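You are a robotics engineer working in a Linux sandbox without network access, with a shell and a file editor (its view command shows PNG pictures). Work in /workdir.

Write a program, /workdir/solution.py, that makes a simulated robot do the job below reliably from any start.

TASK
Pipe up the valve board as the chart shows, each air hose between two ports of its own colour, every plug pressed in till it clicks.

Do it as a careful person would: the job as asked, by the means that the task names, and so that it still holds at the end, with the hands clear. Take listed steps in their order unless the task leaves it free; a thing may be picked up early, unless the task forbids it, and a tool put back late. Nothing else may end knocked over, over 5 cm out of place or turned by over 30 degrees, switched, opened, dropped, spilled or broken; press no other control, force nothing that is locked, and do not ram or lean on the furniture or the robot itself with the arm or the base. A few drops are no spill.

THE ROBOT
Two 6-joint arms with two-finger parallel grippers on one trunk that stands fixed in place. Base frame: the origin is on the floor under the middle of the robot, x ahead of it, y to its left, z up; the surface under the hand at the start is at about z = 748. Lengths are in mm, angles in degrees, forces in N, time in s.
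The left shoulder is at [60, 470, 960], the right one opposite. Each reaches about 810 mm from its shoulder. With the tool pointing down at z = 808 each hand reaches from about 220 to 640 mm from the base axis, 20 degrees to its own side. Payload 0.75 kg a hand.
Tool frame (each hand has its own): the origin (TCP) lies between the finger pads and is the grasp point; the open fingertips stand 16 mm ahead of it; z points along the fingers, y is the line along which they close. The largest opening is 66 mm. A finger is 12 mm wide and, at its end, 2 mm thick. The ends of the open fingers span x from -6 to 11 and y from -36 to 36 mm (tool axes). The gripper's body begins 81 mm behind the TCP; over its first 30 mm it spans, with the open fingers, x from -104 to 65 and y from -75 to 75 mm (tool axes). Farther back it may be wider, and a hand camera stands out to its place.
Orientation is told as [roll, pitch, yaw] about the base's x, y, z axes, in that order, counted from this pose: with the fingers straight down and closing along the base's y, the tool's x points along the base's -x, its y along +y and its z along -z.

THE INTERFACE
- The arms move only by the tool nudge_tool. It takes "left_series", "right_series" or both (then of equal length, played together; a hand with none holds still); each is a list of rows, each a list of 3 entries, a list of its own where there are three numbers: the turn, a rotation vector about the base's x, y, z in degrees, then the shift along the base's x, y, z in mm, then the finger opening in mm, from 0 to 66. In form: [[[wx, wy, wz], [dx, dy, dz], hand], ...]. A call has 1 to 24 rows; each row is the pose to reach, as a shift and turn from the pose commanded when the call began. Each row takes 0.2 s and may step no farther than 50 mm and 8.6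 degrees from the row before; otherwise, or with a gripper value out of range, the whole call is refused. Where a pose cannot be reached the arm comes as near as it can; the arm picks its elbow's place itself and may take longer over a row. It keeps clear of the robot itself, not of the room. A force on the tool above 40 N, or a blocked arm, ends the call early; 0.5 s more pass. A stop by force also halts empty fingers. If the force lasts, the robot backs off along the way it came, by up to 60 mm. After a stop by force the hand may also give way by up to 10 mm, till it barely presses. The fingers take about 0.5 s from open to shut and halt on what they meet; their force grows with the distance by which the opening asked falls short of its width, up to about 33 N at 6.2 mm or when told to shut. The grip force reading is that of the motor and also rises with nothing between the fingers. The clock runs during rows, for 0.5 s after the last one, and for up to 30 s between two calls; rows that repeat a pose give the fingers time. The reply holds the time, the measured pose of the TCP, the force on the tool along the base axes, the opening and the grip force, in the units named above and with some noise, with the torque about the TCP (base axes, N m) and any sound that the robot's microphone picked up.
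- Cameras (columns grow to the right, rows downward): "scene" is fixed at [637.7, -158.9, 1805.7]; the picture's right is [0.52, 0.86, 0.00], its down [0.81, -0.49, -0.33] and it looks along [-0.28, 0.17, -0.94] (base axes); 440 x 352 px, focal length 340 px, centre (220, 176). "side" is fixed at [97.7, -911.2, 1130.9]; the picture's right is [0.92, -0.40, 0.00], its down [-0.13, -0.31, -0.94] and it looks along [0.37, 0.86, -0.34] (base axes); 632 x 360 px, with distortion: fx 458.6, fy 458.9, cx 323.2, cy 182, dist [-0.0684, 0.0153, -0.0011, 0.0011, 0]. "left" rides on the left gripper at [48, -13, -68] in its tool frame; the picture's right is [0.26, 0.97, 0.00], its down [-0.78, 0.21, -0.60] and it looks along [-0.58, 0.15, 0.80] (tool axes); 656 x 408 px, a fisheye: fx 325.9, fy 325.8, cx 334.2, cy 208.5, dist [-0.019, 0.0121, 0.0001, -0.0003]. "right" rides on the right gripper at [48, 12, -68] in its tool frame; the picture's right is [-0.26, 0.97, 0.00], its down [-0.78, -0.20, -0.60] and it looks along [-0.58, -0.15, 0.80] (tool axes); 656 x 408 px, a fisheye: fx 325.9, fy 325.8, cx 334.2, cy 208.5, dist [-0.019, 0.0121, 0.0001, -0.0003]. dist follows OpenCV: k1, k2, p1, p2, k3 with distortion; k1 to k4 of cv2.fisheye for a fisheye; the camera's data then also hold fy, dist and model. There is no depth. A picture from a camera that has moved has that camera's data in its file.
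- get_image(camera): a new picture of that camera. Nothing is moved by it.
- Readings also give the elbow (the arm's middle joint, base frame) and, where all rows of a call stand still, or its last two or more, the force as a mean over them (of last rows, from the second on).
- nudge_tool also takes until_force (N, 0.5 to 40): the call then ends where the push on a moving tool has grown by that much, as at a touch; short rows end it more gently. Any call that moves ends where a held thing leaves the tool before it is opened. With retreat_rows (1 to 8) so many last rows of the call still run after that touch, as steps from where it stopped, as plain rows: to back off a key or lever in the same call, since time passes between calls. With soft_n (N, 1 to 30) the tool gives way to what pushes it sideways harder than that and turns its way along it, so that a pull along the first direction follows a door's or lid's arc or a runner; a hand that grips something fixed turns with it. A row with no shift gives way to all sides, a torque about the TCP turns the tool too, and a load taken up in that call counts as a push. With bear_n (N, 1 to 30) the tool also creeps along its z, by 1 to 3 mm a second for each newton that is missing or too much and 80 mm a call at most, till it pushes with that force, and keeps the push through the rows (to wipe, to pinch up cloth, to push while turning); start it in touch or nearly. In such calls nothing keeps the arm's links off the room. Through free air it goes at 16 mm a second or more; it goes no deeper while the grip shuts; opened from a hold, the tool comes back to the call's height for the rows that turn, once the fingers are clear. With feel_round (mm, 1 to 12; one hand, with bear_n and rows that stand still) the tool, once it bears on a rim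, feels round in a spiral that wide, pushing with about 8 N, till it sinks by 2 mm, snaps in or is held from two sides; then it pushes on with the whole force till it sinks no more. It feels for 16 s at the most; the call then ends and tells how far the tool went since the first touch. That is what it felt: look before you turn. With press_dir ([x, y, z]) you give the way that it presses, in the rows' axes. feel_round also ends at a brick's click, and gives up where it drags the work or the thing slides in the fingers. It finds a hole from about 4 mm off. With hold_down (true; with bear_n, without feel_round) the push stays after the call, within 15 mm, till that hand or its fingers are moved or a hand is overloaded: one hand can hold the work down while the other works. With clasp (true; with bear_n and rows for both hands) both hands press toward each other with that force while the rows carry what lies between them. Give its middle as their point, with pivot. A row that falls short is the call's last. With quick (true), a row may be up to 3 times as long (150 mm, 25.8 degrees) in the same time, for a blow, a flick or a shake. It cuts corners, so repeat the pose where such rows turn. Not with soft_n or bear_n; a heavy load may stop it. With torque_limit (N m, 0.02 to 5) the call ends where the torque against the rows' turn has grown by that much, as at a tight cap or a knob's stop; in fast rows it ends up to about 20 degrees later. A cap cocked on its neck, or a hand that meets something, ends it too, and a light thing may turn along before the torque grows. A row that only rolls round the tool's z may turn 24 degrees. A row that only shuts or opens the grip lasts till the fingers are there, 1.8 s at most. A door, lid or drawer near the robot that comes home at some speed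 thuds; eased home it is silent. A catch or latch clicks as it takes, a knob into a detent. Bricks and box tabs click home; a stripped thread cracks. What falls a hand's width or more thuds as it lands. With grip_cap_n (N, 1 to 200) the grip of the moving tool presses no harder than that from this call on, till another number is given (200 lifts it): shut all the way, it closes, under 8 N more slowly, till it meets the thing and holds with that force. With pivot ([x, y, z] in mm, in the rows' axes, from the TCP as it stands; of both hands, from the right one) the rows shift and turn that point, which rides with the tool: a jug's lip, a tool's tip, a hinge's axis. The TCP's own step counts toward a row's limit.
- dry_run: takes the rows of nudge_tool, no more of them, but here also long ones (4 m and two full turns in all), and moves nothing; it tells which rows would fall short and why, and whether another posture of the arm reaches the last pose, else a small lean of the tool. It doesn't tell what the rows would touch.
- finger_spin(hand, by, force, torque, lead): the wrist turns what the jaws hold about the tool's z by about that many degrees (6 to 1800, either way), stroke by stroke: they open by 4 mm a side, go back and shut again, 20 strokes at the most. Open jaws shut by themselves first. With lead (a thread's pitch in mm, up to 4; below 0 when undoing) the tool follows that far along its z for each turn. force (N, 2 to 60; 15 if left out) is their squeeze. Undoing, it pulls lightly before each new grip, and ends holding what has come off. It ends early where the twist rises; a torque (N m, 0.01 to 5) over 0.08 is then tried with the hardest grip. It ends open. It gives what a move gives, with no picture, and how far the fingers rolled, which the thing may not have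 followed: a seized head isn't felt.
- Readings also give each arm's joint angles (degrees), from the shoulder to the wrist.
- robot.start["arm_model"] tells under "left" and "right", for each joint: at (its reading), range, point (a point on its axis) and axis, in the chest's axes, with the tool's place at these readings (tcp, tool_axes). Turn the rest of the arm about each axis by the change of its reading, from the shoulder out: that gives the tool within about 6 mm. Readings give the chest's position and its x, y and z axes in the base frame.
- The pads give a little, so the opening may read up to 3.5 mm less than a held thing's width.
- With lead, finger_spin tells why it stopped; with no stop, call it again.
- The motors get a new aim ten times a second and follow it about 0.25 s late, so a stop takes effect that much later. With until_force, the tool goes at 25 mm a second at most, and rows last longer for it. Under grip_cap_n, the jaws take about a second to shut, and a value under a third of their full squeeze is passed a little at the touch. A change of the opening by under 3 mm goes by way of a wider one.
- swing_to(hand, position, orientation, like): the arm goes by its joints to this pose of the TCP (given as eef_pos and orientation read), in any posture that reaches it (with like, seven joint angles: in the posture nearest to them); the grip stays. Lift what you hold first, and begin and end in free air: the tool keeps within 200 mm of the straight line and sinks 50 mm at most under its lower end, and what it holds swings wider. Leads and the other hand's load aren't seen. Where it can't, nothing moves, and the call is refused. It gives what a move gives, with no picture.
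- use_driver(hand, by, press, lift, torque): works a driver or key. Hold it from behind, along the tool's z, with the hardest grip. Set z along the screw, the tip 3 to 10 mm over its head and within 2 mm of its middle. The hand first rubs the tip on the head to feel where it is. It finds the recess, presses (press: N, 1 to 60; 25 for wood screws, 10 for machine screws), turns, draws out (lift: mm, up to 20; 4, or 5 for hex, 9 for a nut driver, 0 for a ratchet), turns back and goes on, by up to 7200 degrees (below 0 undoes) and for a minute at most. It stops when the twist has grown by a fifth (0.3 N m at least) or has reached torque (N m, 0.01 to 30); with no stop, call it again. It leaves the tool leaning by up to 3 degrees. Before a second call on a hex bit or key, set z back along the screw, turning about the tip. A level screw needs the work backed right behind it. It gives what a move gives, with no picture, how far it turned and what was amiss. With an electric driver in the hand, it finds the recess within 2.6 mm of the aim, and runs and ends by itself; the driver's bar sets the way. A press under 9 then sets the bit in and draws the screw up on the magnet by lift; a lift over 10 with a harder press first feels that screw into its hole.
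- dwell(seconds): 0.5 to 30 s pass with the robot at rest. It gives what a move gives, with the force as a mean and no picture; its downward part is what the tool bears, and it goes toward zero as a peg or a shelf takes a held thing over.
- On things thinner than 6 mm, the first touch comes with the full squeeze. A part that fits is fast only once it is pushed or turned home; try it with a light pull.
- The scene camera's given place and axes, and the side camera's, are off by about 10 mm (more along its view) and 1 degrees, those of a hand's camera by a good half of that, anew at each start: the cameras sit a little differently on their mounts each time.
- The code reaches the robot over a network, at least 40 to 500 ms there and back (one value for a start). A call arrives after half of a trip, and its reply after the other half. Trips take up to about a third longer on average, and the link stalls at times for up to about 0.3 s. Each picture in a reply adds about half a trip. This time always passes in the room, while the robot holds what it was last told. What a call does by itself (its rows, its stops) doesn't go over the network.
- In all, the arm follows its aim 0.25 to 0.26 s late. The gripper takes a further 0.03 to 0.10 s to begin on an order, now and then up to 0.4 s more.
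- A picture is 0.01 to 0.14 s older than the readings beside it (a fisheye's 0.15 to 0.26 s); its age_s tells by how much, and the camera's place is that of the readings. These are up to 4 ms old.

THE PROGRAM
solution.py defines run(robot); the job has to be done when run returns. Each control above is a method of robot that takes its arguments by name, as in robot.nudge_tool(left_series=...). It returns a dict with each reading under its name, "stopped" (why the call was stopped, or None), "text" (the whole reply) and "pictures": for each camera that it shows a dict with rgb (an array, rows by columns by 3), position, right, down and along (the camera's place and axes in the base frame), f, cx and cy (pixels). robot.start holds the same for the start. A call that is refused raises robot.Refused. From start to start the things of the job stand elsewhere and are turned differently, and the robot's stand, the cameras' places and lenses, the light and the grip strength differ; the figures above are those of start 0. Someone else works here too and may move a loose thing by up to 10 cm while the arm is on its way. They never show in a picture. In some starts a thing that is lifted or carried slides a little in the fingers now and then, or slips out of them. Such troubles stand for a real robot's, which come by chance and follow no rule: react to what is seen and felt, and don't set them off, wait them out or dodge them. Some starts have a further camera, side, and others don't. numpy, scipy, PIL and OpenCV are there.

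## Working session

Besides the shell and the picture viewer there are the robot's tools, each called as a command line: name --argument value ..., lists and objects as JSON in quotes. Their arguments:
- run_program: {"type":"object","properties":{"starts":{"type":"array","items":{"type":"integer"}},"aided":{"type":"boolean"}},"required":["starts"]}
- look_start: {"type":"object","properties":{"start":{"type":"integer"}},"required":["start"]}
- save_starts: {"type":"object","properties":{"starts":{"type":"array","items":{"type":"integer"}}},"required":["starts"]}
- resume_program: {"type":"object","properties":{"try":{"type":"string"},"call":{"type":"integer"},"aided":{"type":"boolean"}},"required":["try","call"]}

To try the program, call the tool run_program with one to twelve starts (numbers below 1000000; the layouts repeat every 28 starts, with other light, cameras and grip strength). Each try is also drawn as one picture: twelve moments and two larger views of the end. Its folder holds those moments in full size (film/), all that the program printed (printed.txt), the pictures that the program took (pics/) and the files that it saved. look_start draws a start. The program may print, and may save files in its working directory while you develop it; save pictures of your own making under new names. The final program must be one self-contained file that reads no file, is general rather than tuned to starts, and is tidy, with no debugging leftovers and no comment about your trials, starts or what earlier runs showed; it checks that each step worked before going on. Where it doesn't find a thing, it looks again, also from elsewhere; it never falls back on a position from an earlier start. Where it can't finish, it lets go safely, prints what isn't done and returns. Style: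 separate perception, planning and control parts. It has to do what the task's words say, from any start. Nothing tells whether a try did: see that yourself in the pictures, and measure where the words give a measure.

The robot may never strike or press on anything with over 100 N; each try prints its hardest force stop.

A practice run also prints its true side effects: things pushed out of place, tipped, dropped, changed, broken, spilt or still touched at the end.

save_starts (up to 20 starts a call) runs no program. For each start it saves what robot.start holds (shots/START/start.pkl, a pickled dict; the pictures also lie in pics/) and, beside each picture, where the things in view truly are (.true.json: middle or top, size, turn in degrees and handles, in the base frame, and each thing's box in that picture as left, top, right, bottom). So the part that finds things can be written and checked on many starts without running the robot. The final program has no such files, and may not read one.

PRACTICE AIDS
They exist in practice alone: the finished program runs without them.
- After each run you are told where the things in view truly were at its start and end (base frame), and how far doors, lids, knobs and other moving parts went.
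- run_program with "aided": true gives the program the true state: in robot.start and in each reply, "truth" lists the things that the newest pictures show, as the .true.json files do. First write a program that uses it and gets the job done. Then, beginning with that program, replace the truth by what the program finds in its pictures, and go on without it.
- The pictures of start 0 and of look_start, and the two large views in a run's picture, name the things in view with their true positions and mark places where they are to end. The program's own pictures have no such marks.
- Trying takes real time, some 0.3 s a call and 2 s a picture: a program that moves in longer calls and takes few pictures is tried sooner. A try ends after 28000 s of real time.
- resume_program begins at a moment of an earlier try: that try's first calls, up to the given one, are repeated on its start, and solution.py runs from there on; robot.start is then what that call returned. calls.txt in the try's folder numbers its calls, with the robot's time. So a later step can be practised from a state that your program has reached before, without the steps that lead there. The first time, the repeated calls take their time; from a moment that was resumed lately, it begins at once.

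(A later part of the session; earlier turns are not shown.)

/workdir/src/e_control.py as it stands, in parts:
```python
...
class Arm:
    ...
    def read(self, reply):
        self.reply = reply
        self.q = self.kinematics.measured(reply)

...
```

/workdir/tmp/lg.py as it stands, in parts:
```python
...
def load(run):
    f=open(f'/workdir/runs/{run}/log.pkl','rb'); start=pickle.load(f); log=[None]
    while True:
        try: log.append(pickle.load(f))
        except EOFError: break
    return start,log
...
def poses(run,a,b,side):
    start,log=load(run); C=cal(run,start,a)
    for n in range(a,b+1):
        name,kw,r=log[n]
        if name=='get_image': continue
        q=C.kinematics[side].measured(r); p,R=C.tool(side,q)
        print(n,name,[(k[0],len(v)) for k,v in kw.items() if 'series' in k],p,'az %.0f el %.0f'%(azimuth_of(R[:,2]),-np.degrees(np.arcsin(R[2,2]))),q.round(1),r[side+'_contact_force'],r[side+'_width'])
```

```bash
cd /workdir && cp -r src old/src_013 && tmp/S 013 | cut -c1-330; grep -h "closed" runs/013_start{1,11,13,19}/log.txt | awk '{printf "%s ", $4}'
```

```text
== 013_start1
57 
 2A rl from l(588,237) | 88 r:2A@80 | 104 l:DOOR A@-80 | 136 
 2B rl from l(549,216) | 170 r:2B@80 | 186 l:DOOR B@-10 | 214 LINK (3A, CLAMP A) (right, left) right  438.88 -290.32 747.36 | 241 r:3A@90 | 256 l:CLAMP A@-10 | 293 LINK (3B, CLAMP B) (right, right) right  428.4 -356.24 748.  | 321 !! the left hand missed the yellow hose | 345 !! the left hand missed the yellow hose | 364 !! the 
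== 013_start11
57 LINK (1B, SHUTTLE B) (right, left) right  575.34 -388.92 750.22 | 86 r:1B@80 | 102 l:SHUTTLE B@-40 | 131 
 2A rl from l(400,162) | 157 r:2A@90 | 172 l:DOOR A@-80 | 206 
 2B rl from l(500,137) | 233 r:2B@80 | 237 !! the plug has turned in the right hand | 240 r:2B@60 | 256 l:DOOR B@-20 | 284 LINK (3A, CLAMP A) (right, left) right  441.38 -336.66 748.31 | 305 !! the blue hose doesnt hang free | 334 r:3A@90 | 338 !! the plug has turned in the right hand | 341 r:3A@80 | 358 !! the plug didnt click 
== 013_start13
58 
 2A rl from l(369,184) | 84 r:2A@80 | 99 l:DOOR A@-80 | 141 
 2B rl from l(449,158) | 169 r:2B@80 | 184 l:DOOR B@-20 | 188 !! the plug has turned in the left hand | 192 l:DOOR B@0 | 220 
 3A rl from l(631,133) | 251 r:3A@90 | 266 l:CLAMP A@-30 | 270 !! the plug has turned in the left hand | 275 !! something holds the left arm back | 277 !! the left arm cant go straight there | 289 !! the right hand missed the blue hose | 297 l:CLAMP A@-80 | 304 !! the plug didnt click into CLAMP A | 308 l:CLAMP A@-80 | 315 !! th
== 013_start14
58 
 2A rl from l(563,215) | 92 r:2A@80 | 107 l:DOOR A@-80 | 107 !! there is no clear way | 111 l:DOOR A@-90 | 140 
 2B rl from l(516,237) | 170 r:2B@80 | 186 l:DOOR B@-10 | 214 LINK (3A, CLAMP A) (right, left) right  430.27 -309.97 748.97 | 241 r:3A@90 | 256 l:CLAMP A@-20 | 286 LINK (3B, CLAMP B) (right, left) right  323.76 -329.83 747.94 | 325 !! the yellow plug isnt where it was | 351 r:3B@90 | 367 l:CLAMP B@-40 | 409 LINK (1B, SHUTTLE B) 
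 1A lr from l(410,192) | 578 l:1A@-90 | 594 r:SHUTTLE A@20 | 623 
 P lr from l(323,228) | 650 l:P@-90 | 666 r:REGULATOR@40 | 694 END cpu 178 | 
== 013_start15
58 
 2A rl from l(548,181) | 87 r:2A@90 | 104 l:DOOR A@-80 | 180 
 2B rl from l(468,181) | 208 r:2B@80 | 224 l:DOOR B@-10 | 253 
 3A rl from l(371,207) | 281 r:3A@90 | 297 l:CLAMP A@-20 | 326 LINK (3B, CLAMP B) (right, left) right  312.27 -329.09 747.35 | 356 r:3B@90 | 379 l:CLAMP B@-40 | 409 LINK (1B, SHUTTLE B) (left, right) right  531.04 -325.82 747.62 | 442 l:1B@-80 | 459 r:SHUTTLE B@10 | 491 LINK (1A, SHUTTLE A) (left, right) right  433.04 -320.06 74
 P lr from l(261,218) | 598 l:P@-90 | 614 r:REGULATOR@80 | 614 !! there is no clear way | 618 r:REGULATOR@80 | 637 !! the plug didnt click into REGULATOR | 641 r:REGULATOR@80 | 645 !! the plug has turned in the right hand | 647 !! a pose is out of reach | 651 r:REGULATOR@80 | 681 !! the plug didnt click into REGULATOR | 685 r:RE
== 013_start19
62 LINK (1B, SHUTTLE B) (right, left) right  364.79 -345.45 747.41 | 91 r:1B@80 | 107 l:SHUTTLE B@-40 | 148 
 2A rl from l(460,194) | 177 r:2A@80 | 192 l:DOOR A@-80 | 223 
 2B rl from l(551,176) | 250 r:2B@80 | 266 l:DOOR B@-10 | 306 LINK (3A, CLAMP A) (right, left) right  503.34 -400.6 749.48 | 341 r:3A@90 | 392 !! the plug didnt click into 3A | 395 r:3A@80 | 423 l:CLAMP A@-40 | 453 LINK (3B, CLAMP B) (right, right) right  533.84 -350.61 749.25 | 481 !! the left hand missed the yellow hose | 505 
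== 013_start25
57 
 2A rl from l(567,160) | 93 r:2A@90 | 109 l:DOOR A@-80 | 136 LINK (2B, DOOR B) (right, left) right  374.54 -342.78 748.77 | 150 !! there is no clear way | 159 !! there is no clear way | 177 !! the left arm cant go straight there | 203 !! the left arm cant go straight there | 230 LINK (2B, DOOR B) (right, left) right  311.03 -374
 2B rl from l(471,171) | 336 r:2B@80 | 371 l:DOOR B@-10 | 412 LINK (3A, CLAMP A) (right, left) right  459.8 -389.92 749.42 | 425 !! there is no clear way | 450 r:3A@90 | 457 !! the plug didnt click into 3A | 460 r:3A@80 | 467 !! the plug didnt click into 3A | 498 r:3A@90 | 517 !! the plug didnt click into 3A | 520 r:3A@80 | 539 
== 013_start3
57 
 2A rl from l(588,206) | 87 r:2A@80 | 104 l:DOOR A@-80 | 133 
 2B rl from l(472,241) | 159 r:2B@80 | 176 l:DOOR B@-10 | 206 LINK (3A, CLAMP A) (right, left) right  423.46 -321.62 747.22 | 236 r:3A@90 | 252 l:CLAMP A@-20 | 282 LINK (3B, CLAMP B) (right, left) right  334.41 -345.02 747.89 | 312 r:3B@90 | 328 l:CLAMP B@-40 | 359 LINK (1B, SHUTTLE B) (left, right) right  507.22 -305.33 746.73 
 1A lr from l(388,228) | 492 l:1A@-90 | 508 r:SHUTTLE A@20 | 526 !! the plug didnt click into SHUTTLE A | 530 r:SHUTTLE A@10 | 549 !! the plug didnt click into SHUTTLE A | 553 r:SHUTTLE A@10 | 585 
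 P lr from l(303,215) | 610 l:P@-90 | 628 r:REGULATOR@40 | 648 !! (right hand): F 40 N  | 653 !! (right hand): F 40 N  | 657 r:REGULATOR@50 | 720 !! the plug didnt click into REGULATOR | 728 !! the red plug isnt where it was | 736 r:REGULATOR@80 | 760 !! the plug didnt click into REGULATOR | 764 r:REGULATOR@130 | 768 !! the plug
== 013_start7
58 
 2A rl from l(557,234) | 90 r:2A@80 | 105 l:DOOR A@-90 | 145 
 2B rl from l(506,238) | 175 r:2B@80 | 198 l:DOOR B@-10 | 226 LINK (3A, CLAMP A) (right, left) right  414.34 -383.77 753.61 | 243 !! the blue plug isnt where it was | 270 r:3A@90 | 286 l:CLAMP A@-10 | 316 LINK (3B, CLAMP B) (right, left) right  328.42 -322.64 748.81 | 344 r:3B@90 | 365 l:CLAMP B@-40 | 394 LINK (1B, SHUTTLE B) (l
 1A lr from l(404,213) | 593 l:1A@-90 | 609 r:SHUTTLE A@20 | 639 
 P lr from l(304,325) | 665 l:P@-90 | 681 r:REGULATOR@80 | 681 !! there is no clear way | 685 r:REGULATOR@120 | 706 !! (right hand): F 40 N  | 725 !! (right hand): F 40 N  | 742 !! (right hand): F 40 N  | 783 !! something holds the left arm back | 846 !! something holds the right arm back | 852 !! (right hand): F 40 N  | 858 !! 
== 013_start9
58 
 2A rl from l(574,200) | 89 r:2A@80 | 105 l:DOOR A@-90 | 145 LINK (2B, DOOR B) (right, left) right  589.15 -275.01 746.79 | 171 r:2B@80 | 187 l:DOOR B@-20 | 218 LINK (3A, CLAMP A) (right, left) right  460.47 -295.92 749.1  | 247 r:3A@90 | 262 l:CLAMP A@-10 | 291 LINK (3B, CLAMP B) (right, left) right  323.37 -333.54 747.82 | 318
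 1B lr from l(523,258) | 392 l:1B@-80 | 406 !! the plug didnt click into 1B | 409 l:1B@-70 | 416 !! the plug didnt click into 1B | 442 l:1B@-90 | 457 r:SHUTTLE B@10 | 487 
 1A lr from l(352,214) | 506 !! the blue hose doesnt hang free | 519 !! the blue hose doesnt hang free | 528 !! the blue hose doesnt hang free | 541 !! the blue hose doesnt hang free | 567 
 1A lr from l(418,199) | 592 !! the blue hose came up tangled | 618 
 1A lr from l(515,284) | 666 l:1A@-90 | 682 r:SHUTTLE A@20 | 710 
 P lr from l(326,179) | 738 l:P@-90 | 756 r:REGULATOR@30 | 784 END cpu 186 | 
12.3 12.0 12.5 11.4 12.3 12.4 12.5 10.1 10.0 8.8 9.7 12.6 10.7 10.3 10.1 11.1 12.5 10.1 12.5 11.9 12.6 12.2 12.9 10.6 12.6 11.2 10.8 12.5 10.7 10.3 12.2 10.3 10.6 12.5 10.9 12.8 10.8 12.2 12.8 12.1 12.5 10.1 12.8 10.6 11.3 10.3 10.4 12.5 10.4 11.6 10.9 10.7 12.3 10.1 12.7 12.2 12.7 12.1 12.5 12.1 11.0 12.6 12.5 10.0 10.9 10.5 10.1 12.7 10.6 9.7 9.9 9.8 12.4 10.0 
```

```bash
cd /workdir && W=190 tmp/L 013_start1 293 372 'lying|choice'; cat tmp/pv.py
```

```text
[293 628s] choice -1.2 ('3B', 'CLAMP B') right [428.4 -356.24 748.]
[293 628s] choice -0.5 ('3B', 'CLAMP B') right [560.95 -334.69 746.39]
[293 628s] choice -0.4 ('3B', 'CLAMP B') right [388.85 -333.05 747.73]
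[293 628s] LINK ('3B', 'CLAMP B') ('right', 'right') right [428.4 -356.24 748.]
[296 637s] sight [428.42 -356.17 747.3] [0.51 0.86 0.01] moved [0.02 0.07 -0.7] score 0.80 truth ([1.0, -1.6, -1.4], 90)
[298 640s] reach miss [2.15 0.92 1.46] [1.52 -0.12 1.39]
[299 642s] at plug [1.04 0.75 11.37] F [-1.5 -1.4 -6.8] [-7.6 -0.9 5.6]
[300 644s] closed 12.5 33.1
[301 644s] hold [0.34 -0.04 10.7] [55.64 1.78] tip [23.45 0.45 26.5] score 0.61 w 12.5
[307 664s] dangling [478.02 -385.38 1117.8] score 0.50 rel [96.58 -8.51 -160.64] camera [414.89 -18.92 1100.47]
[307 664s] snared 0
[310 672s] hanging [443.42 -141.95 1047.48] [-0.17 -0.13 -0.98] score 0.49 rel [103.76 -11.79 -166.04] truth ([-7.9, 13.1, 3.3], 14)
[312 676s] sight [435.33 -128.64 1050.65] [-0.23 -0.06 -0.97] moved [-6.84 11. 2.72] score 0.53 truth ([0.7, -0.8, -0.9], 14)
[313 676s] sight [435.38 -128.49 1050.67] [-0.22 -0.06 -0.97] moved [0.04 0.15 0.02] score 0.57 truth ([0.6, -1.0, -0.9], 14)
[313 676s] grasp -85.99721758535382 2.0359910476099174 toward -95.28903161328257
[315 680s] sight [433.74 -126.99 1050.76] [-0.24 -0.04 -0.97] moved [-1.63 1.5 0.09] score 0.67 truth ([2.4, -2.6, -1.0], 14)
[317 684s] reach miss [-1.58 -0.31 2.19] [-0.67 -0.29 0.85]
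[319 685s] sight [434.15 -128.57 1051.36] [-0.24 -0.02 -0.97] moved [0.41 -1.58 0.61] score 0.60 truth ([2.0, -1.2, -1.6], 14)
[320 687s] closed 10.1 33.3
[321 689s] TROUBLE the left hand missed the yellow hose
[334 723s] hanging [436.01 -126.23 1048.3] [-0.27 0.01 -0.96] score 0.61 rel [94.62 3.78 -164.9] truth ([1.4, -2.9, 0.4], 14)
[336 727s] sight [435.76 -126.1 1049.06] [-0.27 -0.02 -0.96] moved [-0.77 1.05 0.93] score 0.43 truth ([1.6, -1.7, -1.4], 14)
[337 727s] sight [435.83 -126.13 1048.96] [-0.26 -0.04 -0.97] moved [0.07 -0.03 -0.1] score 0.42 truth ([1.5, -1.5, -1.3], 14)
[337 727s] grasp -81.71613532487432 1.9570637823459416 toward -88.27409042575158
[339 732s] sight [435.56 -126.99 1048.9] [-0.24 -0.05 -0.97] moved [-0.27 -0.86 -0.06] score 0.71 truth ([1.6, -0.6, -1.2], 14)
[341 736s] reach miss [-1.91 -0.33 -0.18] [0.72 -0.82 0.1]
[343 737s] sight [435.2 -126.09 1048.87] [-0.25 0.01 -0.97] moved [-0.36 0.89 -0.02] score 0.69 truth ([2.0, -2.0, -1.2], 14)
[344 740s] closed 10.0 33.3
[345 741s] TROUBLE the left hand missed the yellow hose
[354 756s] hanging [435.9 -121.19 1043.82] [-0.32 0.09 -0.94] score 0.62 rel [93.86 9.66 -172.45] truth ([3.0, -4.6, -0.3], 14)
[356 760s] sight [434.68 -121.78 1045.03] [-0.32 -0. -0.95] moved [-0.4 -2.08 0.69] score 0.46 truth ([4.2, -3.2, -1.5], 14)
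[357 760s] sight [434.54 -121.71 1045.17] [-0.31 -0.01 -0.95] moved [-0.14 0.07 0.14] score 0.47 truth ([4.3, -3.2, -1.6], 14)
[357 760s] grasp -79.0641992007172 1.89038041210547 toward -83.16905206858745
[359 765s] sight [436.26 -123.1 1044.68] [-0.24 -0.02 -0.97] moved [1.71 -1.39 -0.49] score 0.66 truth ([1.9, -1.7, -1.0], 14)
[360 768s] reach miss [-1.26 -0.09 0.59] [-1.26 -0.09 0.59]
[362 769s] sight [436.24 -123.01 1044.49] [-0.23 -0.03 -0.97] moved [-0.02 0.09 -0.19] score 0.68 truth ([1.9, -1.7, -0.7], 14)
[363 771s] closed 8.8 32.7
[364 773s] TROUBLE the left hand missed the yellow hose
exec(open('/workdir/tmp/lg.py').read())
run=sys.argv[1]; start,log=load(run); ims=[]
for n in map(int,sys.argv[2:]):
    while log[n][0]!='get_image': n+=1
    p=list(log[n][2]['pictures'].values())[0]; im=cv2.imdecode(p['rgb'],1)[...,::-1].copy()
    s=408/im.shape[0]; im=cv2.resize(im,None,fx=s,fy=s); o=np.zeros((408,656,3),np.uint8); w=min(656,im.shape[1]); x0=(im.shape[1]-w)//2; o[:,:w]=im[:,x0:x0+w]
    cv2.putText(o,'%d %s'%(n,log[n][1]['camera']),(5,20),0,0.6,(0,0,255),2); ims.append(o)
if len(ims)%2: ims.append(ims[0]*0)
cv2.imwrite('tmp/o.png',np.vstack([np.hstack(ims[i:i+2]) for i in range(0,len(ims),2)]))
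```

```bash
cd /workdir && python3 tmp/pv.py 013_start1 315 319 343 362
```

```text
(no output)
```

View /workdir/tmp/o.png

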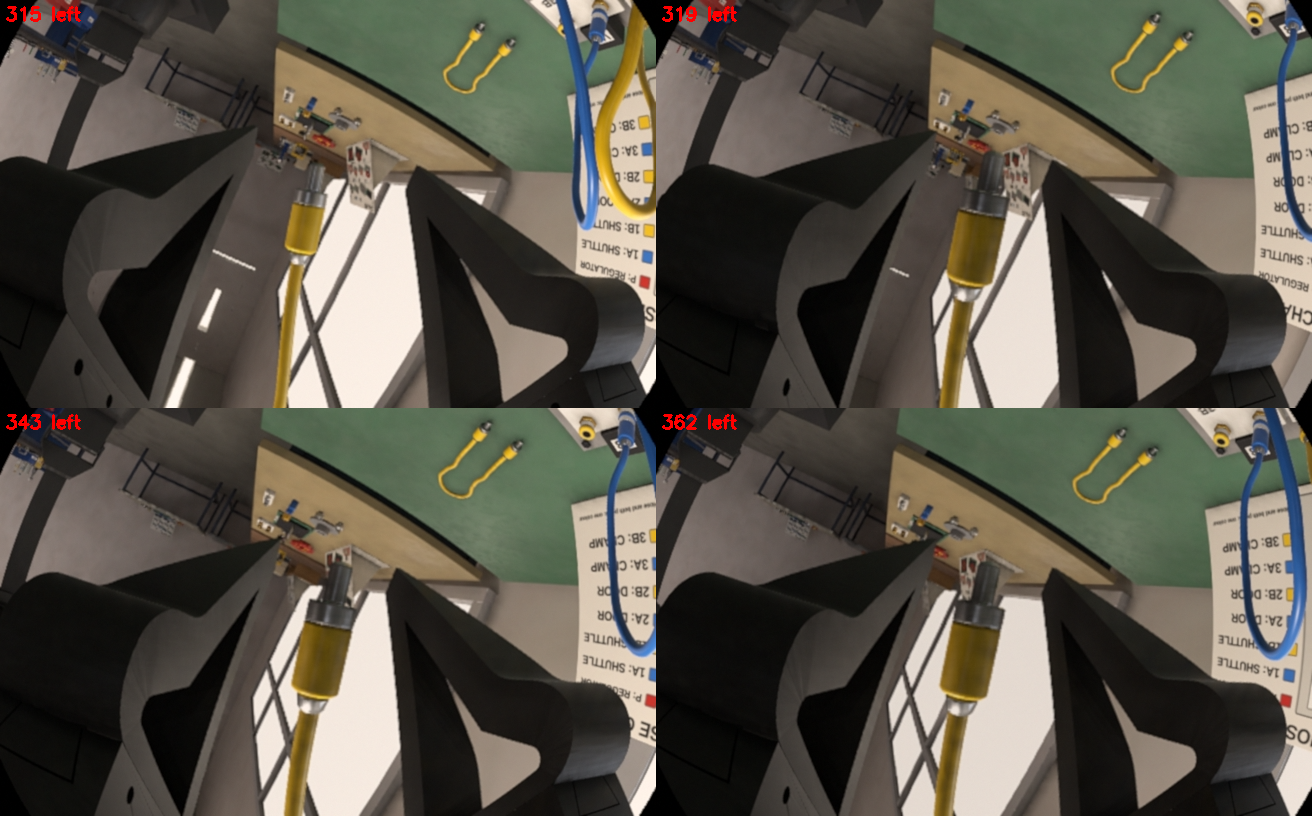

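```bash
cd /workdir && W=170 tmp/L 013_start7 660 745 'lying|choice|push|reach miss|sight'; echo; W=170 tmp/L 013_start3 626 660 'lying|choice|reach miss|sight'
```

```text
[660 1282s] reach miss [-1.08 0.2 -0.03] [-1.08 0.2 -0.03]
[662 1283s] sight [358.49 36.56 1034.4] [-0.17 0.22 -0.96] moved [-0.59 0.03 -0.47] score 0.71 truth ([2.0, -2.6, 0.2], 14)
[663 1285s] closed 12.4 32.5
[664 1285s] hold [6.18 -0.55 6.14] [56.21 2.61] tip [29.45 0.16 21.71] score 0.80 w 12.4
[665 1292s] entry [(0.0), (-0.7), (-1.3), (-2.0), (-2.7)]
[665 1292s] SEAT left P -90
[665 1292s] goal left [1. 222. 68.] az -91 el 34 q [15. 42. 82. 69. 60. -115.]
[665 1292s] goal right [-218. 75. 150.] az 15 el 55 q [72. 30. 76. -33. 60. 70.]
[668 1302s] hold [1.4 0.16 11.39] [55.51 0.15] tip [24.48 0.2 27.25] score 0.35 w 12.4
[668 1302s] hover P -90 ports ['P'] local [0.02 0.06 0.15] q [22.64 49.2 73.35 73.4 56.71 -111.24]
[670 1305s] reach miss [-1.2 -0.64 -6.54] [-0.73 -0. -6.47]
[671 1307s] try -1.7 0.0 tip [-1.49 -1.22 0.09]
[672 1308s] push 4 tip [-0.63 -0.28 -2.78] F [3.8, -0.9, 6.0] w 12.4 ['snap']
[673 1309s] push 7 tip [-0.77 -0.43 -6.1] F [8.7, -4.6, 8.4] w 12.4 ['snap']
[674 1310s] push 11 tip [-0.63 -0.14 -7.92] F [11.4, -6.9, 13.1] w 12.4 ['snap']
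[675 1311s] TEXT ['heard: snap']
[675 1311s] push 14 tip [-0.75 0.8 -11.8] F [4.6, -4.7, 14.1] w 12.5 ['snap']
[676 1312s] push 16 tip [-0.66 1.15 -11.95] F [-4.0, 0.2, 21.5] w 12.5 ['snap']
[677 1313s] push 4 tip [-0.74 0.17 -11.75] F [0.6, -1.1, 8.6] w 12.4 ['snap']
[681 1322s] entry [(5.9), (2.4), (0.8), (1.9), (1.3)]
[681 1322s] SEAT right REGULATOR 80
[681 1322s] goal right [-206. 64. 69.] az 79 el 34 q [53. 28. 109. 117. 24. -136.]
[681 1322s] TROUBLE there is no clear way
[685 1326s] entry [(5.9), (2.4), (0.8), (1.9), (1.3)]
[685 1326s] entry [(22.9), (25.9), (27.1), (31.7), (31.4)]
[685 1326s] SEAT right REGULATOR 120
[685 1326s] goal right [-198. 103. 69.] az 119 el 34 q [46. 46. 73. 67. 61. -111.]
[689 1336s] hold [6.26 -0.72 6.91] [56.54 2.49] tip [29.61 -0.05 22.34] score 0.67 w 12.4
[689 1336s] hover REGULATOR 120 ports ['REGULATOR'] local [0.94 0.95 -0.54] q [46.15 47.87 73.35 68.21 60.46 -113.52]
[691 1340s] reach miss [1.52 -2.98 -5.03] [1.09 -1.74 -1.78]
[692 1341s] try -1.7 0.0 tip [-1.98 0.86 0.74]
[693 1342s] push 4 tip [-1.33 -0.18 -1.41] F [6.0, 7.6, 7.5] w 12.4 ['snap']
[694 1343s] push 7 tip [-1.48 -0.49 -5.02] F [-5.5, -3.5, 11.1] w 12.4 ['snap']
[695 1344s] push 11 tip [-1.26 -0.48 -6.81] F [-5.3, -1.8, 16.1] w 12.4 ['snap']
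[696 1345s] push 14 tip [-0.7 -1.1 -7.52] F [0.7, 2.8, 18.8] w 12.4 ['snap']
[697 1346s] push 17 tip [-0.76 -1.57 -9.79] F [-0.9, 3.0, 18.6] w 12.4 ['snap']
[698 1347s] TEXT ['heard: snap']
[698 1347s] push 17 tip [0.97 -4.1 -11.19] F [-5.0, -4.1, 21.9] w 12.4 ['snap']
[699 1348s] push 19 tip [-0.45 -1.48 -12.18] F [2.3, 3.2, 24.6] w 12.4 ['snap']
[700 1349s] push 4 tip [-1.09 -0.38 -12.19] F [-12.3, -12.4, 12.9] w 12.4 ['snap']
[704 1356s] TEXT ['stopped in row 5 (right hand): the force on the tool passed its limit at 40 N (the readings are from after the stop); the commanded pose is now the mea
[706 1357s] TROUBLE stopped in row 5 (right hand): the force on the tool passed its limit at 40 N (the readings are from after the stop); the commanded pose is now the me
[711 1362s] TEXT ['stopped in row 4 (right hand): the force on the tool passed its limit at 40 N (the readings are from after the stop); the commanded pose is now the mea
[715 1366s] seated 1A [-3.5 -2.3 1.6] 0.29
[715 1366s] seated 1B [-1.7 -1.3 10.] 0.06
[715 1366s] seated 2A [-1.5 -0.6 0.4] 0.13
[715 1366s] seated 2B [-0.7 -0.4 0.3] 0.02
[715 1366s] seated 3A [-1.5 -0.5 -1.4] 0.13
[715 1366s] seated 3B [-1.5 -0.4 -1.1] 0.4
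[715 1366s] seated CLAMP A [-0.3 0. 0.3] 0.22
[715 1366s] seated CLAMP B [-0.9 -0.1 0.6] 0.45
[715 1366s] seated DOOR A [0.1 0.1 1.6] 0.52
[715 1366s] seated DOOR B [-0.8 -0.1 1.7] 0.39
[715 1366s] seated P [-0.3 -0.3 -0.4] 0.42
[717 1370s] seated 1A [-1. -3.1 -0.1] 0.16
[717 1370s] seated 1B [-1. -1.7 0.6] 0.34
[717 1370s] seated 2A [-0.5 -0.6 0.8] 0.0
[717 1370s] seated 2B [-0. 0.3 0.8] 0.21
[717 1370s] seated 3A [-0.3 -0.4 0.5] 0.03
[717 1370s] seated REGULATOR [0.3 -0.4 2.4] 0.5
[719 1373s] seated 2A [0.2 -0.7 -0.] 0.17
[719 1373s] seated 3A [0.2 0.6 -1.9] 0.0
[719 1373s] seated SHUTTLE A [-1.4 -2.8 6.3] 0.52
[721 1378s] seated SHUTTLE A [1.8 -0.5 4.7] 0.47
[721 1378s] seated SHUTTLE B [0.1 -0.2 1.1] 0.09
[723 1383s] TEXT ['stopped in row 4 (right hand): the force on the tool passed its limit at 40 N (the readings are from after the stop); the commanded pose is now the mea
[725 1385s] TROUBLE stopped in row 4 (right hand): the force on the tool passed its limit at 40 N (the readings are from after the stop); the commanded pose is now the me
[730 1389s] TEXT ['stopped in row 4 (right hand): the force on the tool passed its limit at 40 N (the readings are from after the stop); the commanded pose is now the mea
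[734 1394s] seated 1A [-4.2 -2.9 2.3] 0.22
[734 1394s] seated 1B [-2.3 -1.2 1.2] 0.22
[734 1394s] seated 2A [-1.2 -0.5 0.4] 0.17
[734 1394s] seated 2B [-0.6 -0.2 -0.7] 0.02
[734 1394s] seated 3A [-1.2 -0.1 -10.] 0.13
[734 1394s] seated 3B [-1.3 -0.4 1.] 0.44
[734 1394s] seated CLAMP A [1.3 0.2 0.1] 0.15
[734 1394s] seated CLAMP B [-1. -0.1 0.2] 0.44
[734 1394s] seated DOOR A [0.2 0.3 1.8] 0.51
[734 1394s] seated DOOR B [-0.5 -0.2 1.8] 0.36
[734 1394s] seated P [-0.5 0.1 0.1] 0.44
[736 1397s] seated 1A [-1.4 -5. 0.5] 0.06
[736 1397s] seated 2B [-0.1 -0.1 0.6] 0.06
[736 1397s] seated 3A [-0.8 -1.1 0.4] 0.04
[736 1397s] seated CLAMP A [-0. 0.4 1.] 0.47
[736 1397s] seated REGULATOR [0.1 -0.4 2.4] 0.54
[736 1397s] seated SHUTTLE A [-0.4 -1.3 7.3] 0.16
[738 1402s] seated 1A [-3.8 -0.5 4.6] 0.03
[738 1402s] seated 2B [-0.4 0.1 -1.3] 0.02
[738 1402s] seated 3A [5.8 -0.4 15.] 0.02
[738 1402s] seated SHUTTLE A [2.5 -2.2 5.3] 0.09
[738 1402s] seated SHUTTLE B [-0. -0.3 9.5] 0.11
[740 1407s] TEXT ['stopped in row 4 (right hand): the force on the tool passed its limit at 40 N (the readings are from after the stop); the commanded pose is now the mea
[742 1409s] TROUBLE stopped in row 4 (right hand): the force on the tool passed its limit at 40 N (the readings are from after the stop); the commanded pose is now the me

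[628 1393s] entry [(0.0), (-0.7), (-1.3), (-2.0), (-2.7)]
[628 1393s] SEAT right REGULATOR 40
[628 1393s] goal right [-262. 51. 67.] az 40 el 34 q [76. 25. 115. -105. 31. 133.]
[631 1400s] hold [3.65 -0.12 8.46] [57.04 2.17] tip [27.14 0.46 23.69] score 0.37 w 12.2
[631 1400s] hover REGULATOR 40 ports [] local [-0.32 -0.22 0.4] q [69.61 36.1 98.2 -100.8 25.97 123.]
[633 1404s] reach miss [-1.25 1.11 -0.23] [-0.36 1.73 0.87]
[634 1405s] try -1.7 0.0 tip [-0.67 -0.28 -1.42]
[635 1407s] push 4 tip [-0.84 -0.24 -2.66] F [4.0, 8.5, 5.3] w 12.2 ['snap']
[636 1408s] push 7 tip [-2. -2.03 -5.96] F [0.0, -1.5, 9.3] w 11.6 ['snap']
[637 1409s] push 11 tip [-1.96 -1.77 -6.71] F [0.3, 4.1, 15.5] w 11.5 ['snap']
[638 1411s] push 14 tip [-2.26 -2.1 -7.25] F [2.5, 5.2, 16.4] w 11.5 ['snap']
[639 1412s] push 17 tip [-3.4 -2.81 -8.26] F [-0.8, -0.3, 20.1] w 11.0 ['snap']
[640 1414s] push 17 tip [-5.62 -4.35 -8.63] F [-7.3, -12.2, 24.2] w 10.9 ['snap']
[641 1415s] push 17 tip [-1.45 -4.67 -9.04] F [-0.6, -6.8, 23.1] w 10.9 ['snap']
[642 1416s] push 17 tip [-5.15 0.06 -9.3] F [0.0, 7.4, 20.9] w 10.9 ['snap']
[643 1418s] push 17 tip [-1.01 -0.47 -9.46] F [5.1, 6.6, 18.3] w 10.9 ['snap']
[644 1419s] push 21 tip [-3.94 -3.26 -9.79] F [-1.1, -3.2, 23.2] w 10.9 ['snap']
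[645 1420s] push 4 tip [-2.5 -2.15 -10.1] F [-0.3, -3.1, 9.2] w 11.0 ['snap']
[646 1422s] TEXT ['stopped in row 5 (right hand): the force on the tool passed its limit at 40 N (the readings are from after the stop); the commanded pose is now the mea
[648 1425s] TROUBLE stopped in row 5 (right hand): the force on the tool passed its limit at 40 N (the readings are from after the stop); the commanded pose is now the me
[651 1428s] TEXT ['stopped in row 3 (right hand): the force on the tool passed its limit at 40 N (the readings are from after the stop); the commanded pose is now the mea
[653 1430s] TROUBLE stopped in row 3 (right hand): the force on the tool passed its limit at 40 N (the readings are from after the stop); the commanded pose is now the me
[657 1437s] entry [(0.0), (-0.7), (-1.3), (-2.0)]
[657 1437s] entry [(0.0), (-0.7), (-1.3), (-2.0), (-2.7)]
[657 1437s] entry [(0.0), (-0.7), (-1.3), (-2.0), (-2.7)]
[657 1437s] SEAT right REGULATOR 50
[657 1437s] goal right [-253. 40. 68.] az 49 el 33 q [71. 23. 120. -131. 26. 147.]
[660 1445s] hold [2.91 0.12 10.13] [54.17 3.28] tip [25.6 1.06 26.52] score 0.27 w 11.0
[660 1445s] hover REGULATOR 50 ports [] local [-0.37 0.02 0.76] q [66.38 34.73 101.66 -126.01 19.86 138.18]
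```

```bash
cd /workdir && python3 tmp/pv.py 013_start7 682 683 688 707 708 726
```

```text
(no output)
```

View /workdir/tmp/o.png

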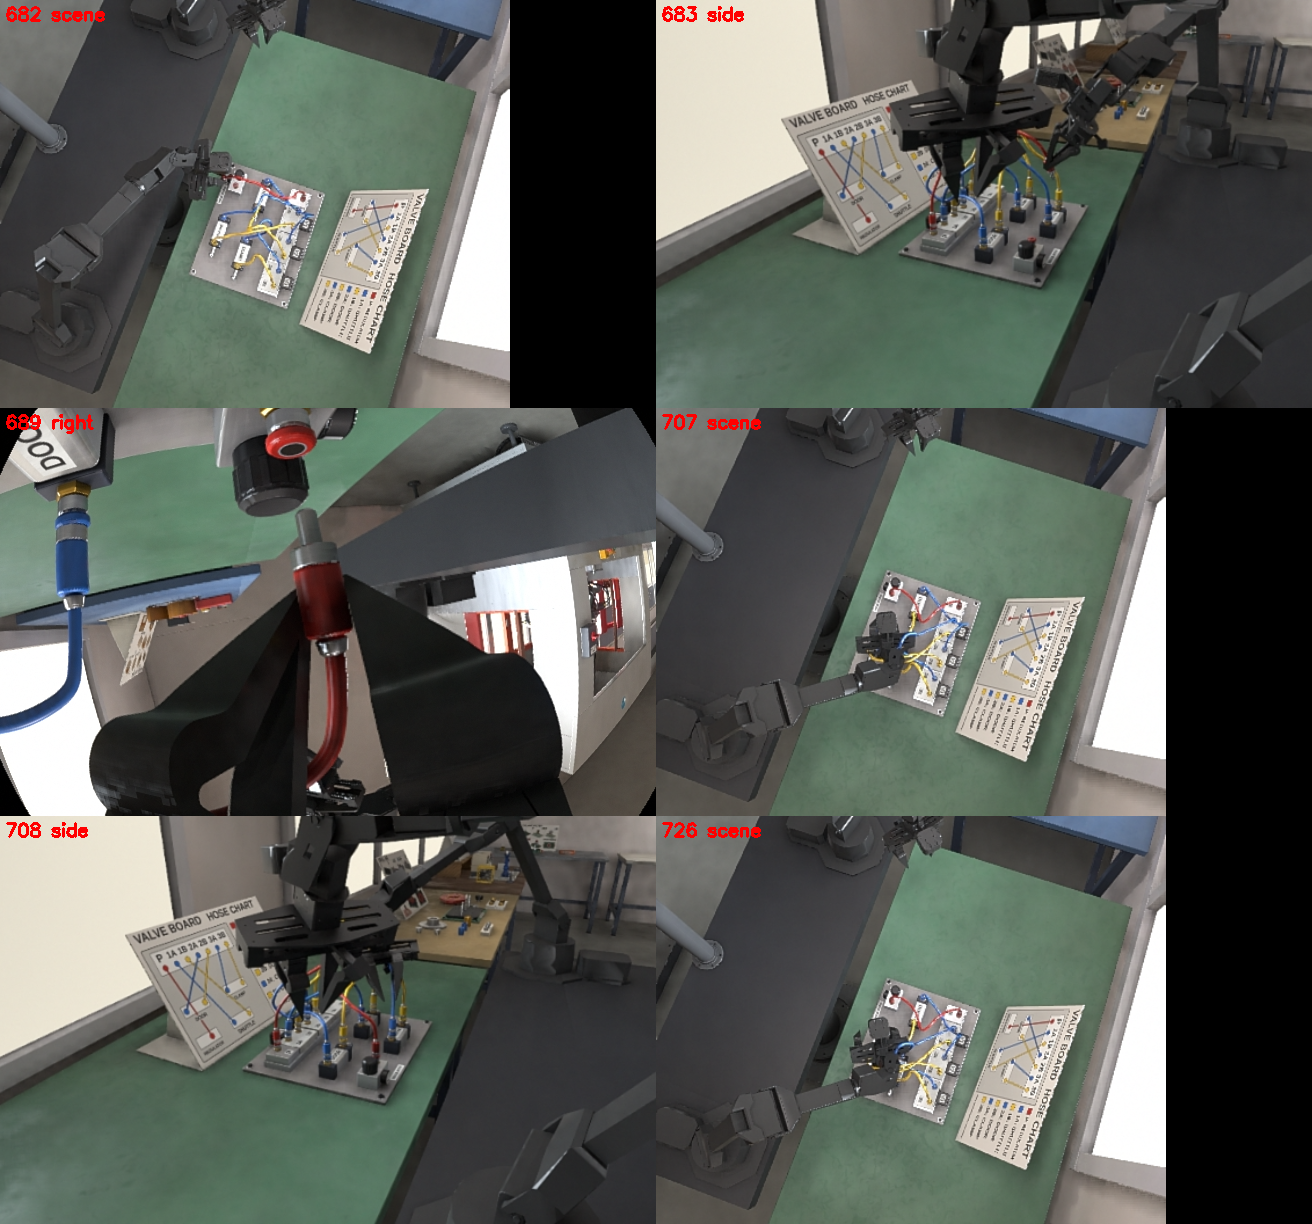

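```bash
cd /workdir && python3 tmp/pv.py 013_start3 631 649 650 660 && grep -n "PORTS = " -A16 src/b_board.py; W=150 tmp/L 013_start3 600 628 'lying|choice|reach miss|sight|push'
```

```text
8:PORTS = {
9-    "P": (0, 132, "red"), "1A": (0, 88, "blue"), "1B": (0, 44, "yellow"), "2A": (0, 0, "blue"),
10-    "2B": (0, -44, "yellow"), "3A": (0, -88, "blue"), "3B": (0, -132, "yellow"),
11-    "DOOR A": (-115, 143, "blue"), "DOOR B": (-115, 67, "yellow"),
12-    "CLAMP A": (-115, -37, "blue"), "CLAMP B": (-115, -113, "yellow"),
13-    "REGULATOR": (-198, 105.2, "red"), "SHUTTLE A": (-198, 3, "blue"), "SHUTTLE B": (-198, -73, "yellow"),
14-}
15-PORT_PLACE = {name: np.array([x, y, 0.0]) for name, (x, y, _) in PORTS.items()}
16-PORT_COLOUR = {name: colour for name, (_, _, colour) in PORTS.items()}
17-COLOURS = ("red", "blue", "yellow")
18-CAP_PROFILE = ((0, 6.6), (-1.1, 7.45), (-2.8, 7.6), (-4.4, 6.4))  # height and radius of a port's cap
19-BORE_RADIUS = 4.0
20-PORT_HEIGHT = 55.0  # over the table
21-ROUGH_TABLE_Z = 740.0
22-
23-
24-def tints(rgb):
[601 1336s] sight [433.88 121.44 1036.73] [-0.26 0.03 -0.96] moved [0.24 1.34 -0.61] score 0.79 truth ([-0.5, -0.7, -0.0], 13)
[602 1336s] sight [433.75 121.37 1036.8] [-0.24 0.03 -0.97] moved [-0.13 -0.07 0.06] score 0.74 truth ([-0.6, -0.7, -0.1], 13)
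[602 1336s] grasp 82.21074024440512 1.7845607124707783 toward 83.81614255379213
[604 1342s] sight [433.65 120.07 1036.76] [-0.22 0.03 -0.97] moved [-0.1 -1.3 -0.04] score 0.70 truth ([-0.7, 0.7, 0.0], 13)
[605 1345s] reach miss [-0.92 0.77 0.14] [-0.92 0.77 0.14]
[607 1346s] sight [433.35 119.8 1036.82] [-0.23 0. -0.97] moved [-0.3 -0.27 0.06] score 0.57 truth ([-0.3, 1.2, -0.1], 13)
[608 1349s] closed 12.3 33.2
[609 1349s] hold [3.83 0.16 7.42] [55.82 -0.9] tip [26.99 -0.09 23.15] score 0.24 w 12.3
[610 1355s] entry [(0.0), (-0.7), (-1.3), (-2.0), (-2.7)]
[610 1355s] SEAT left P -90
[610 1355s] goal left [-0. 222. 68.] az -91 el 36 q [15. 41. 82. 66. 60. -110.]
[610 1355s] goal right [-217. 74. 150.] az 15 el 35 q [77. 28. 89. -62. 54. 99.]
[614 1368s] hold [0.91 0.11 12.12] [56.53 -0.11] tip [24.27 0.08 27.56] score 0.35 w 12.3
[614 1368s] hover P -90 ports ['P'] local [-0.18 -0.28 0.07] q [23.81 48.22 72.15 66.82 55.1 -103.97]
[616 1372s] reach miss [0.48 0.62 1.1] [1.38 -0.32 2.03]
[617 1373s] try -1.7 0.0 tip [-0.06 0.16 -1.68]
[618 1375s] push 4 tip [-0.22 0.18 -3.22] F [3.8, -2.8, 6.9] w 12.3 ['snap']
[619 1376s] push 7 tip [-0.39 0.37 -5.89] F [9.2, -5.4, 9.2] w 12.3 ['snap']
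[620 1378s] push 11 tip [-0.28 0.47 -7.59] F [4.4, -3.9, 13.2] w 12.3 ['snap']
[621 1379s] push 14 tip [-0.36 0.91 -10.27] F [8.9, -6.2, 14.8] w 12.3 ['snap']
[622 1380s] TEXT ['heard: snap']
[622 1380s] push 17 tip [-0.59 1.39 -11.97] F [0.0, -3.5, 19.7] w 12.3 ['snap']
[623 1382s] push 19 tip [-0.38 1.29 -12.08] F [7.9, -4.2, 21.9] w 12.3 ['snap']
[624 1383s] push 4 tip [-0.44 0.29 -11.98] F [-8.8, 2.5, 10.3] w 12.3 ['snap']
[628 1393s] entry [(0.0), (-0.7), (-1.3), (-2.0), (-2.7)]
[628 1393s] SEAT right REGULATOR 40
[628 1393s] goal right [-262. 51. 67.] az 40 el 34 q [76. 25. 115. -105. 31. 133.]
```

View /workdir/tmp/o.png

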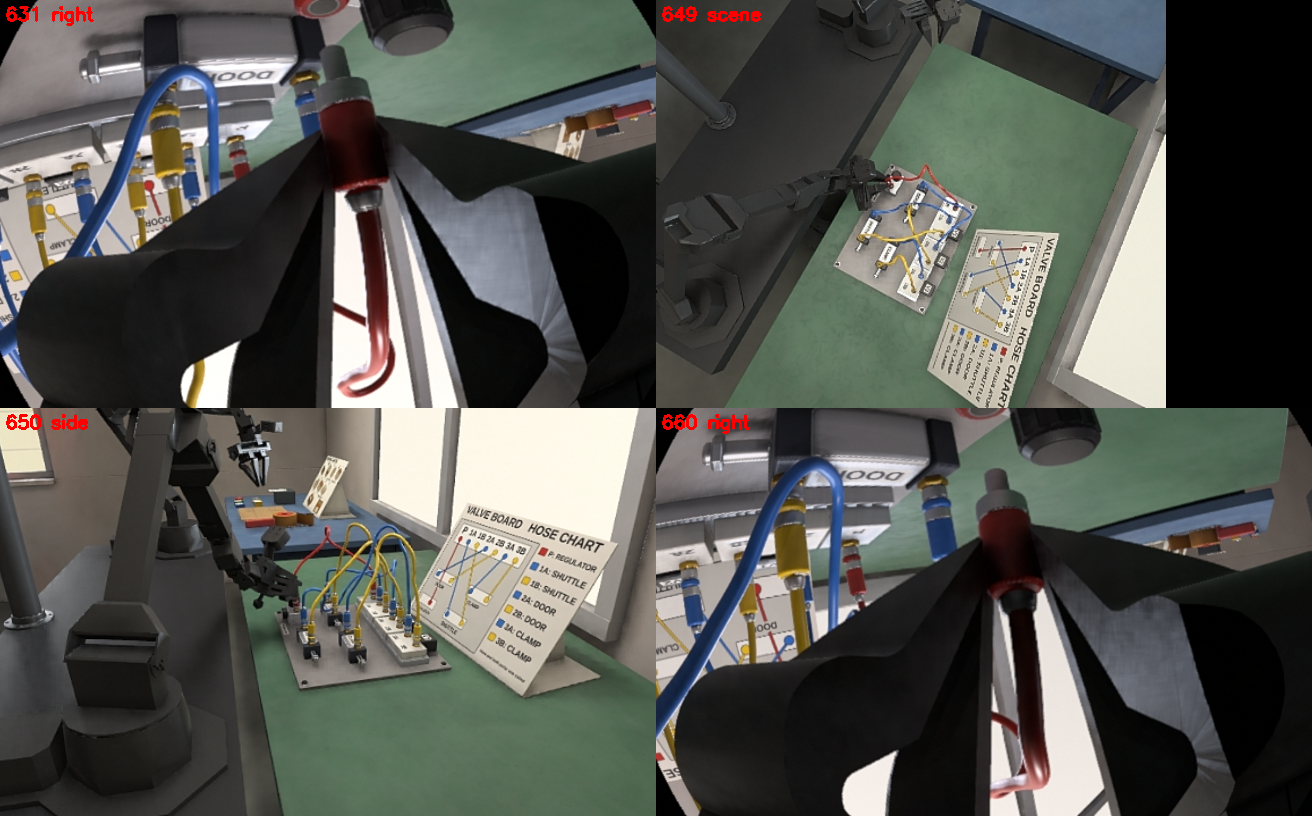

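```bash
cd /workdir && python3 - <<'E'
exec(open('/workdir/tmp/lg.py').read())
poses('013_start3',643,658,'right')
start,log=load('013_start3')
for n in (631,649,660):
    t=log[n][2].get('truth'); t=t['things'] if isinstance(t,dict) else t
    print(n,[(x['name'],np.round(x['centre']).tolist(),x.get('tilt')) for x in t if 'red hose plug' in x['name']])
print(log[646][2]['text'][:900])
E
W=150 tmp/L 013_start3 506 560 'lying|choice|reach miss|sight'
```

```text
643 nudge_tool [('r', 2)] [327.68  49.07 822.36] az 40 el 33 [  70.4   38.8   99.4 -108.8   28.7  131. ] [5.1, 6.6, 18.3] 10.9
644 nudge_tool [('r', 2)] [327.76  49.1  822.04] az 40 el 33 [  70.4   38.8   99.3 -108.6   28.4  130.2] [-1.1, -3.2, 23.2] 10.9
645 nudge_tool [('r', 1)] [327.72  48.94 821.74] az 39 el 33 [  70.4   38.9   99.3 -108.1   28.5  130. ] [-0.3, -3.1, 9.2] 11.0
646 nudge_tool [('r', 8)] [326.8   47.68 822.61] az 39 el 34 [  70.4   38.4   99.2 -105.2   27.7  127.4] [2.3, 4.0, -2.4] 11.0
647 swing_to [] [326.88  47.77 822.62] az 39 el 34 [  70.4   38.4   99.2 -105.2   27.7  127.5] [2.6, 5.7, -4.8] 11.0
648 swing_to [] [326.88  47.85 822.62] az 39 el 34 [  70.4   38.4   99.2 -105.3   27.7  127.5] [3.1, 5.5, -4.3] 11.0
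651 nudge_tool [('r', 3)] [325.38  46.81 824.58] az 39 el 36 [  70.3   37.7   99.1 -101.6   26.6  124.1] [1.0, 2.1, 0.7] 11.0
652 swing_to [] [325.35  47.11 824.78] az 40 el 36 [  70.3   37.7   99.1 -101.9   26.6  124.3] [0.9, 1.6, 0.0] 11.0
653 swing_to [] [325.4   47.13 824.86] az 40 el 36 [  70.3   37.7   99.1 -102.    26.6  124.4] [-0.6, 2.1, -0.1] 10.9
656 nudge_tool [('r', 3)] [325.44  46.96 852.83] az 39 el 36 [ 70.4  34.   98.9 -93.1  25.9 114.7] [3.3, 8.3, -9.4] 11.0
657 nudge_tool [('r', 13)] [ 409.61   59.87 1008.8 ] az 40 el 36 [ 61.2  27.1  76.9 -36.6  29.9  47.4] [0.1, -1.0, -8.8] 11.0
658 nudge_tool [('r', 16)] [280.64  -9.52 862.25] az 49 el 33 [  70.7   23.   120.3 -130.4   26.4  147. ] [4.7, 12.6, -8.1] 11.0
631 [('red hose plug', [337.0, 55.0, 828.0], 3), ('red hose plug', [532.0, 82.0, 803.0], 3)]
649 [('red hose plug', [333.0, 53.0, 806.0], 12), ('red hose plug', [532.0, 82.0, 803.0], 3)]
660 [('red hose plug', [341.0, 59.0, 829.0], 20), ('red hose plug', [532.0, 82.0, 803.0], 3)]
time_s: 1422.3
left_eef_pos: [298.5, 380.0, 1038.6]
left_orientation: [-1.9, -20.0, -38.8]
left_contact_force: [-1.0, -0.9, -1.6]
left_torque: [0.02, -0.06, 0.01]
left_width: 21.5
left_finger_force: 0.0
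left_joint angles: [12.5, -31.3, 0.0, 125.4, 11.2, 69.1, -29.1]
left_elbow: [-43.7, 495.2, 1244.3]
right_eef_pos: [336.5, 39.4, 822.8]
right_orientation: [-0.1, -55.2, 37.4]
right_contact_force: [2.3, 4.0, -2.4]
right_torque: [0.0, 0.03, -0.21]
right_width: 11.0
right_finger_force: 33.3
right_joint angles: [70.4, 38.4, 0.0, 99.2, -105.2, 27.7, 127.4]
right_elbow: [138.1, -251.7, 1158.8]
right joints allow a turn about the tool's z of: [50.0, -120.0]
chest position: [0.3, 0.0, 960.1]
chest axes: [[1.0, 0.0, -0.0002], [0.0, 1.0, -0.0002], [0.0002, 0.0002, 1.0]]
stops so far: 1, the hardest at 40 N
stopped in row 5 (right hand): the force on the tool passed its limit at 40 N (the readings ar
[508 1160s] entry [(0.0), (-0.7), (-1.3)]
[508 1160s] SEAT right SHUTTLE A 20
[508 1160s] goal right [-239. -12. 68.] az 20 el 37 q [75. 22. 117. -83. 42. 126.]
[511 1166s] hold [4.77 0.04 9.39] [55.77 0.4] tip [27.92 0.15 25.14] score 0.33 w 12.2
[511 1166s] hover SHUTTLE A 20 ports ['REGULATOR'] local [-0.56 -0.39 0.37] q [70.63 27.83 111.85 -86.48 39.2 125.7]
[513 1170s] reach miss [-0.1 -0.47 -1.72] [0.11 -0.28 -0.19]
[514 1172s] try -1.7 0.0 tip [-0.02 0.15 -1.29]
[515 1173s] push 4 tip [-0.55 -0.29 -3.42] F [2.4, 4.4, 5.6] w 12.2 ['snap']
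[516 1174s] push 7 tip [-0.83 -0.36 -4.57] F [3.2, 3.3, 9.3] w 12.1 ['snap']
[517 1176s] push 11 tip [-1.08 -0.59 -6.53] F [3.1, 6.7, 11.8] w 12.1 ['snap']
[518 1177s] push 14 tip [-1.88 -0.93 -7.08] F [0.5, 2.2, 15.2] w 11.8 ['snap']
[519 1179s] push 17 tip [-2.21 -0.97 -7.6] F [1.4, 5.1, 17.8] w 11.8 ['snap']
[520 1180s] push 17 tip [-4.8 -2.08 -8.01] F [-2.8, -3.0, 21.0] w 11.8 ['snap']
[521 1181s] push 17 tip [-0.97 -3.89 -8.24] F [1.3, -7.0, 21.3] w 11.8 ['snap']
[522 1183s] push 17 tip [-2.91 1.75 -8.45] F [3.4, 13.7, 16.6] w 11.8 ['snap']
[523 1184s] push 17 tip [0.62 -0.23 -8.53] F [6.3, 4.7, 17.4] w 11.8 ['snap']
[524 1186s] push 21 tip [-3.42 -1.7 -8.9] F [0.7, -1.7, 24.8] w 11.8 ['snap']
[525 1187s] push 4 tip [-1.61 -1.07 -8.78] F [3.0, -1.0, 7.0] w 11.8 ['snap']
[526 1189s] TROUBLE the plug didn't click into SHUTTLE A
[530 1196s] entry [(0.0), (-0.7), (-1.3)]
[530 1196s] entry [(0.0), (-0.7), (-1.3)]
[530 1196s] SEAT right SHUTTLE A 10
[530 1196s] goal right [-242. -5. 69.] az 10 el 34 q [79. 27. 110. -75. 53. 126.]
[533 1201s] hold [4.3 -0.12 10.05] [48.34 1.95] tip [25.22 0.51 28.66] score 0.25 w 11.7
[533 1201s] hover SHUTTLE A 10 ports [] local [-0.42 -0.36 0.55] q [73.69 31.34 106.8 -79.17 49.41 126.41]
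[535 1205s] reach miss [1.14 1.17 1.41] [0.58 0.07 -0.24]
[536 1207s] try -1.7 0.0 tip [0.57 0.81 0.76]
[537 1208s] push 4 tip [-0.17 -0.54 -1.81] F [4.0, 7.1, 4.8] w 11.6 ['snap']
[538 1210s] push 7 tip [0.09 -0.48 -2.21] F [3.1, 5.3, 10.2] w 11.6 ['snap']
[539 1211s] push 10 tip [-1.53 -0.22 -5.15] F [3.6, 8.7, 9.5] w 11.2 ['snap']
[540 1212s] push 11 tip [-1.2 -0.02 -6.87] F [3.4, 9.2, 11.7] w 11.2 ['snap']
[541 1214s] push 14 tip [-1.66 -0.08 -7.53] F [2.0, 7.6, 17.0] w 11.1 ['snap']
[542 1215s] push 17 tip [-2.21 -0.45 -8.14] F [2.9, -2.4, 17.0] w 11.1 ['snap']
[543 1216s] push 17 tip [-5.03 -0.73 -8.43] F [-2.0, -1.0, 21.9] w 11.1 ['snap']
[544 1218s] push 17 tip [-1.68 -3.04 -8.93] F [0.0, -6.8, 20.9] w 11.1 ['snap']
[545 1219s] push 17 tip [-2.57 2.78 -9.2] F [4.3, 15.5, 18.9] w 11.1 ['snap']
[546 1220s] push 17 tip [0.8 0.31 -9.33] F [5.8, 5.6, 17.8] w 11.1 ['snap']
[547 1222s] push 21 tip [-3.11 -0.44 -9.38] F [-0.4, -4.0, 23.3] w 11.1 ['snap']
[548 1223s] push 4 tip [-1.18 0.03 -9.32] F [-1.2, -3.0, 11.5] w 11.1 ['snap']
[549 1226s] TROUBLE the plug didn't click into SHUTTLE A
[553 1232s] entry [(0.0), (-0.7), (-1.3)]
[553 1232s] entry [(0.0), (-0.7), (-1.3)]
[553 1232s] entry [(0.0), (-0.7), (-1.3)]
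[553 1232s] SEAT right SHUTTLE A 10
[553 1232s] goal right [-242. -4. 70.] az 9 el 42 q [77. 25. 108. -64. 50. 114.]
[556 1238s] hold [4.03 -0.09 9.55] [43.35 1.19] tip [23.25 0.33 29.91] score 0.29 w 10.9
[556 1238s] hover SHUTTLE A 10 ports ['REGULATOR', 'SHUTTLE A'] local [-0.34 -0.47 0.21] q [71.9 29.9 104.16 -67.15 46.12 113.13]
[558 1242s] reach miss [1.81 0.23 -0.23] [1.16 0.25 -0.28]
[559 1243s] try -1.7 0.0 tip [-0.66 -0.32 -0.57]
[560 1244s] push 4 tip [-0.48 -0.09 -1.43] F [2.6, 4.8, 7.6] w 10.9 ['snap']
```

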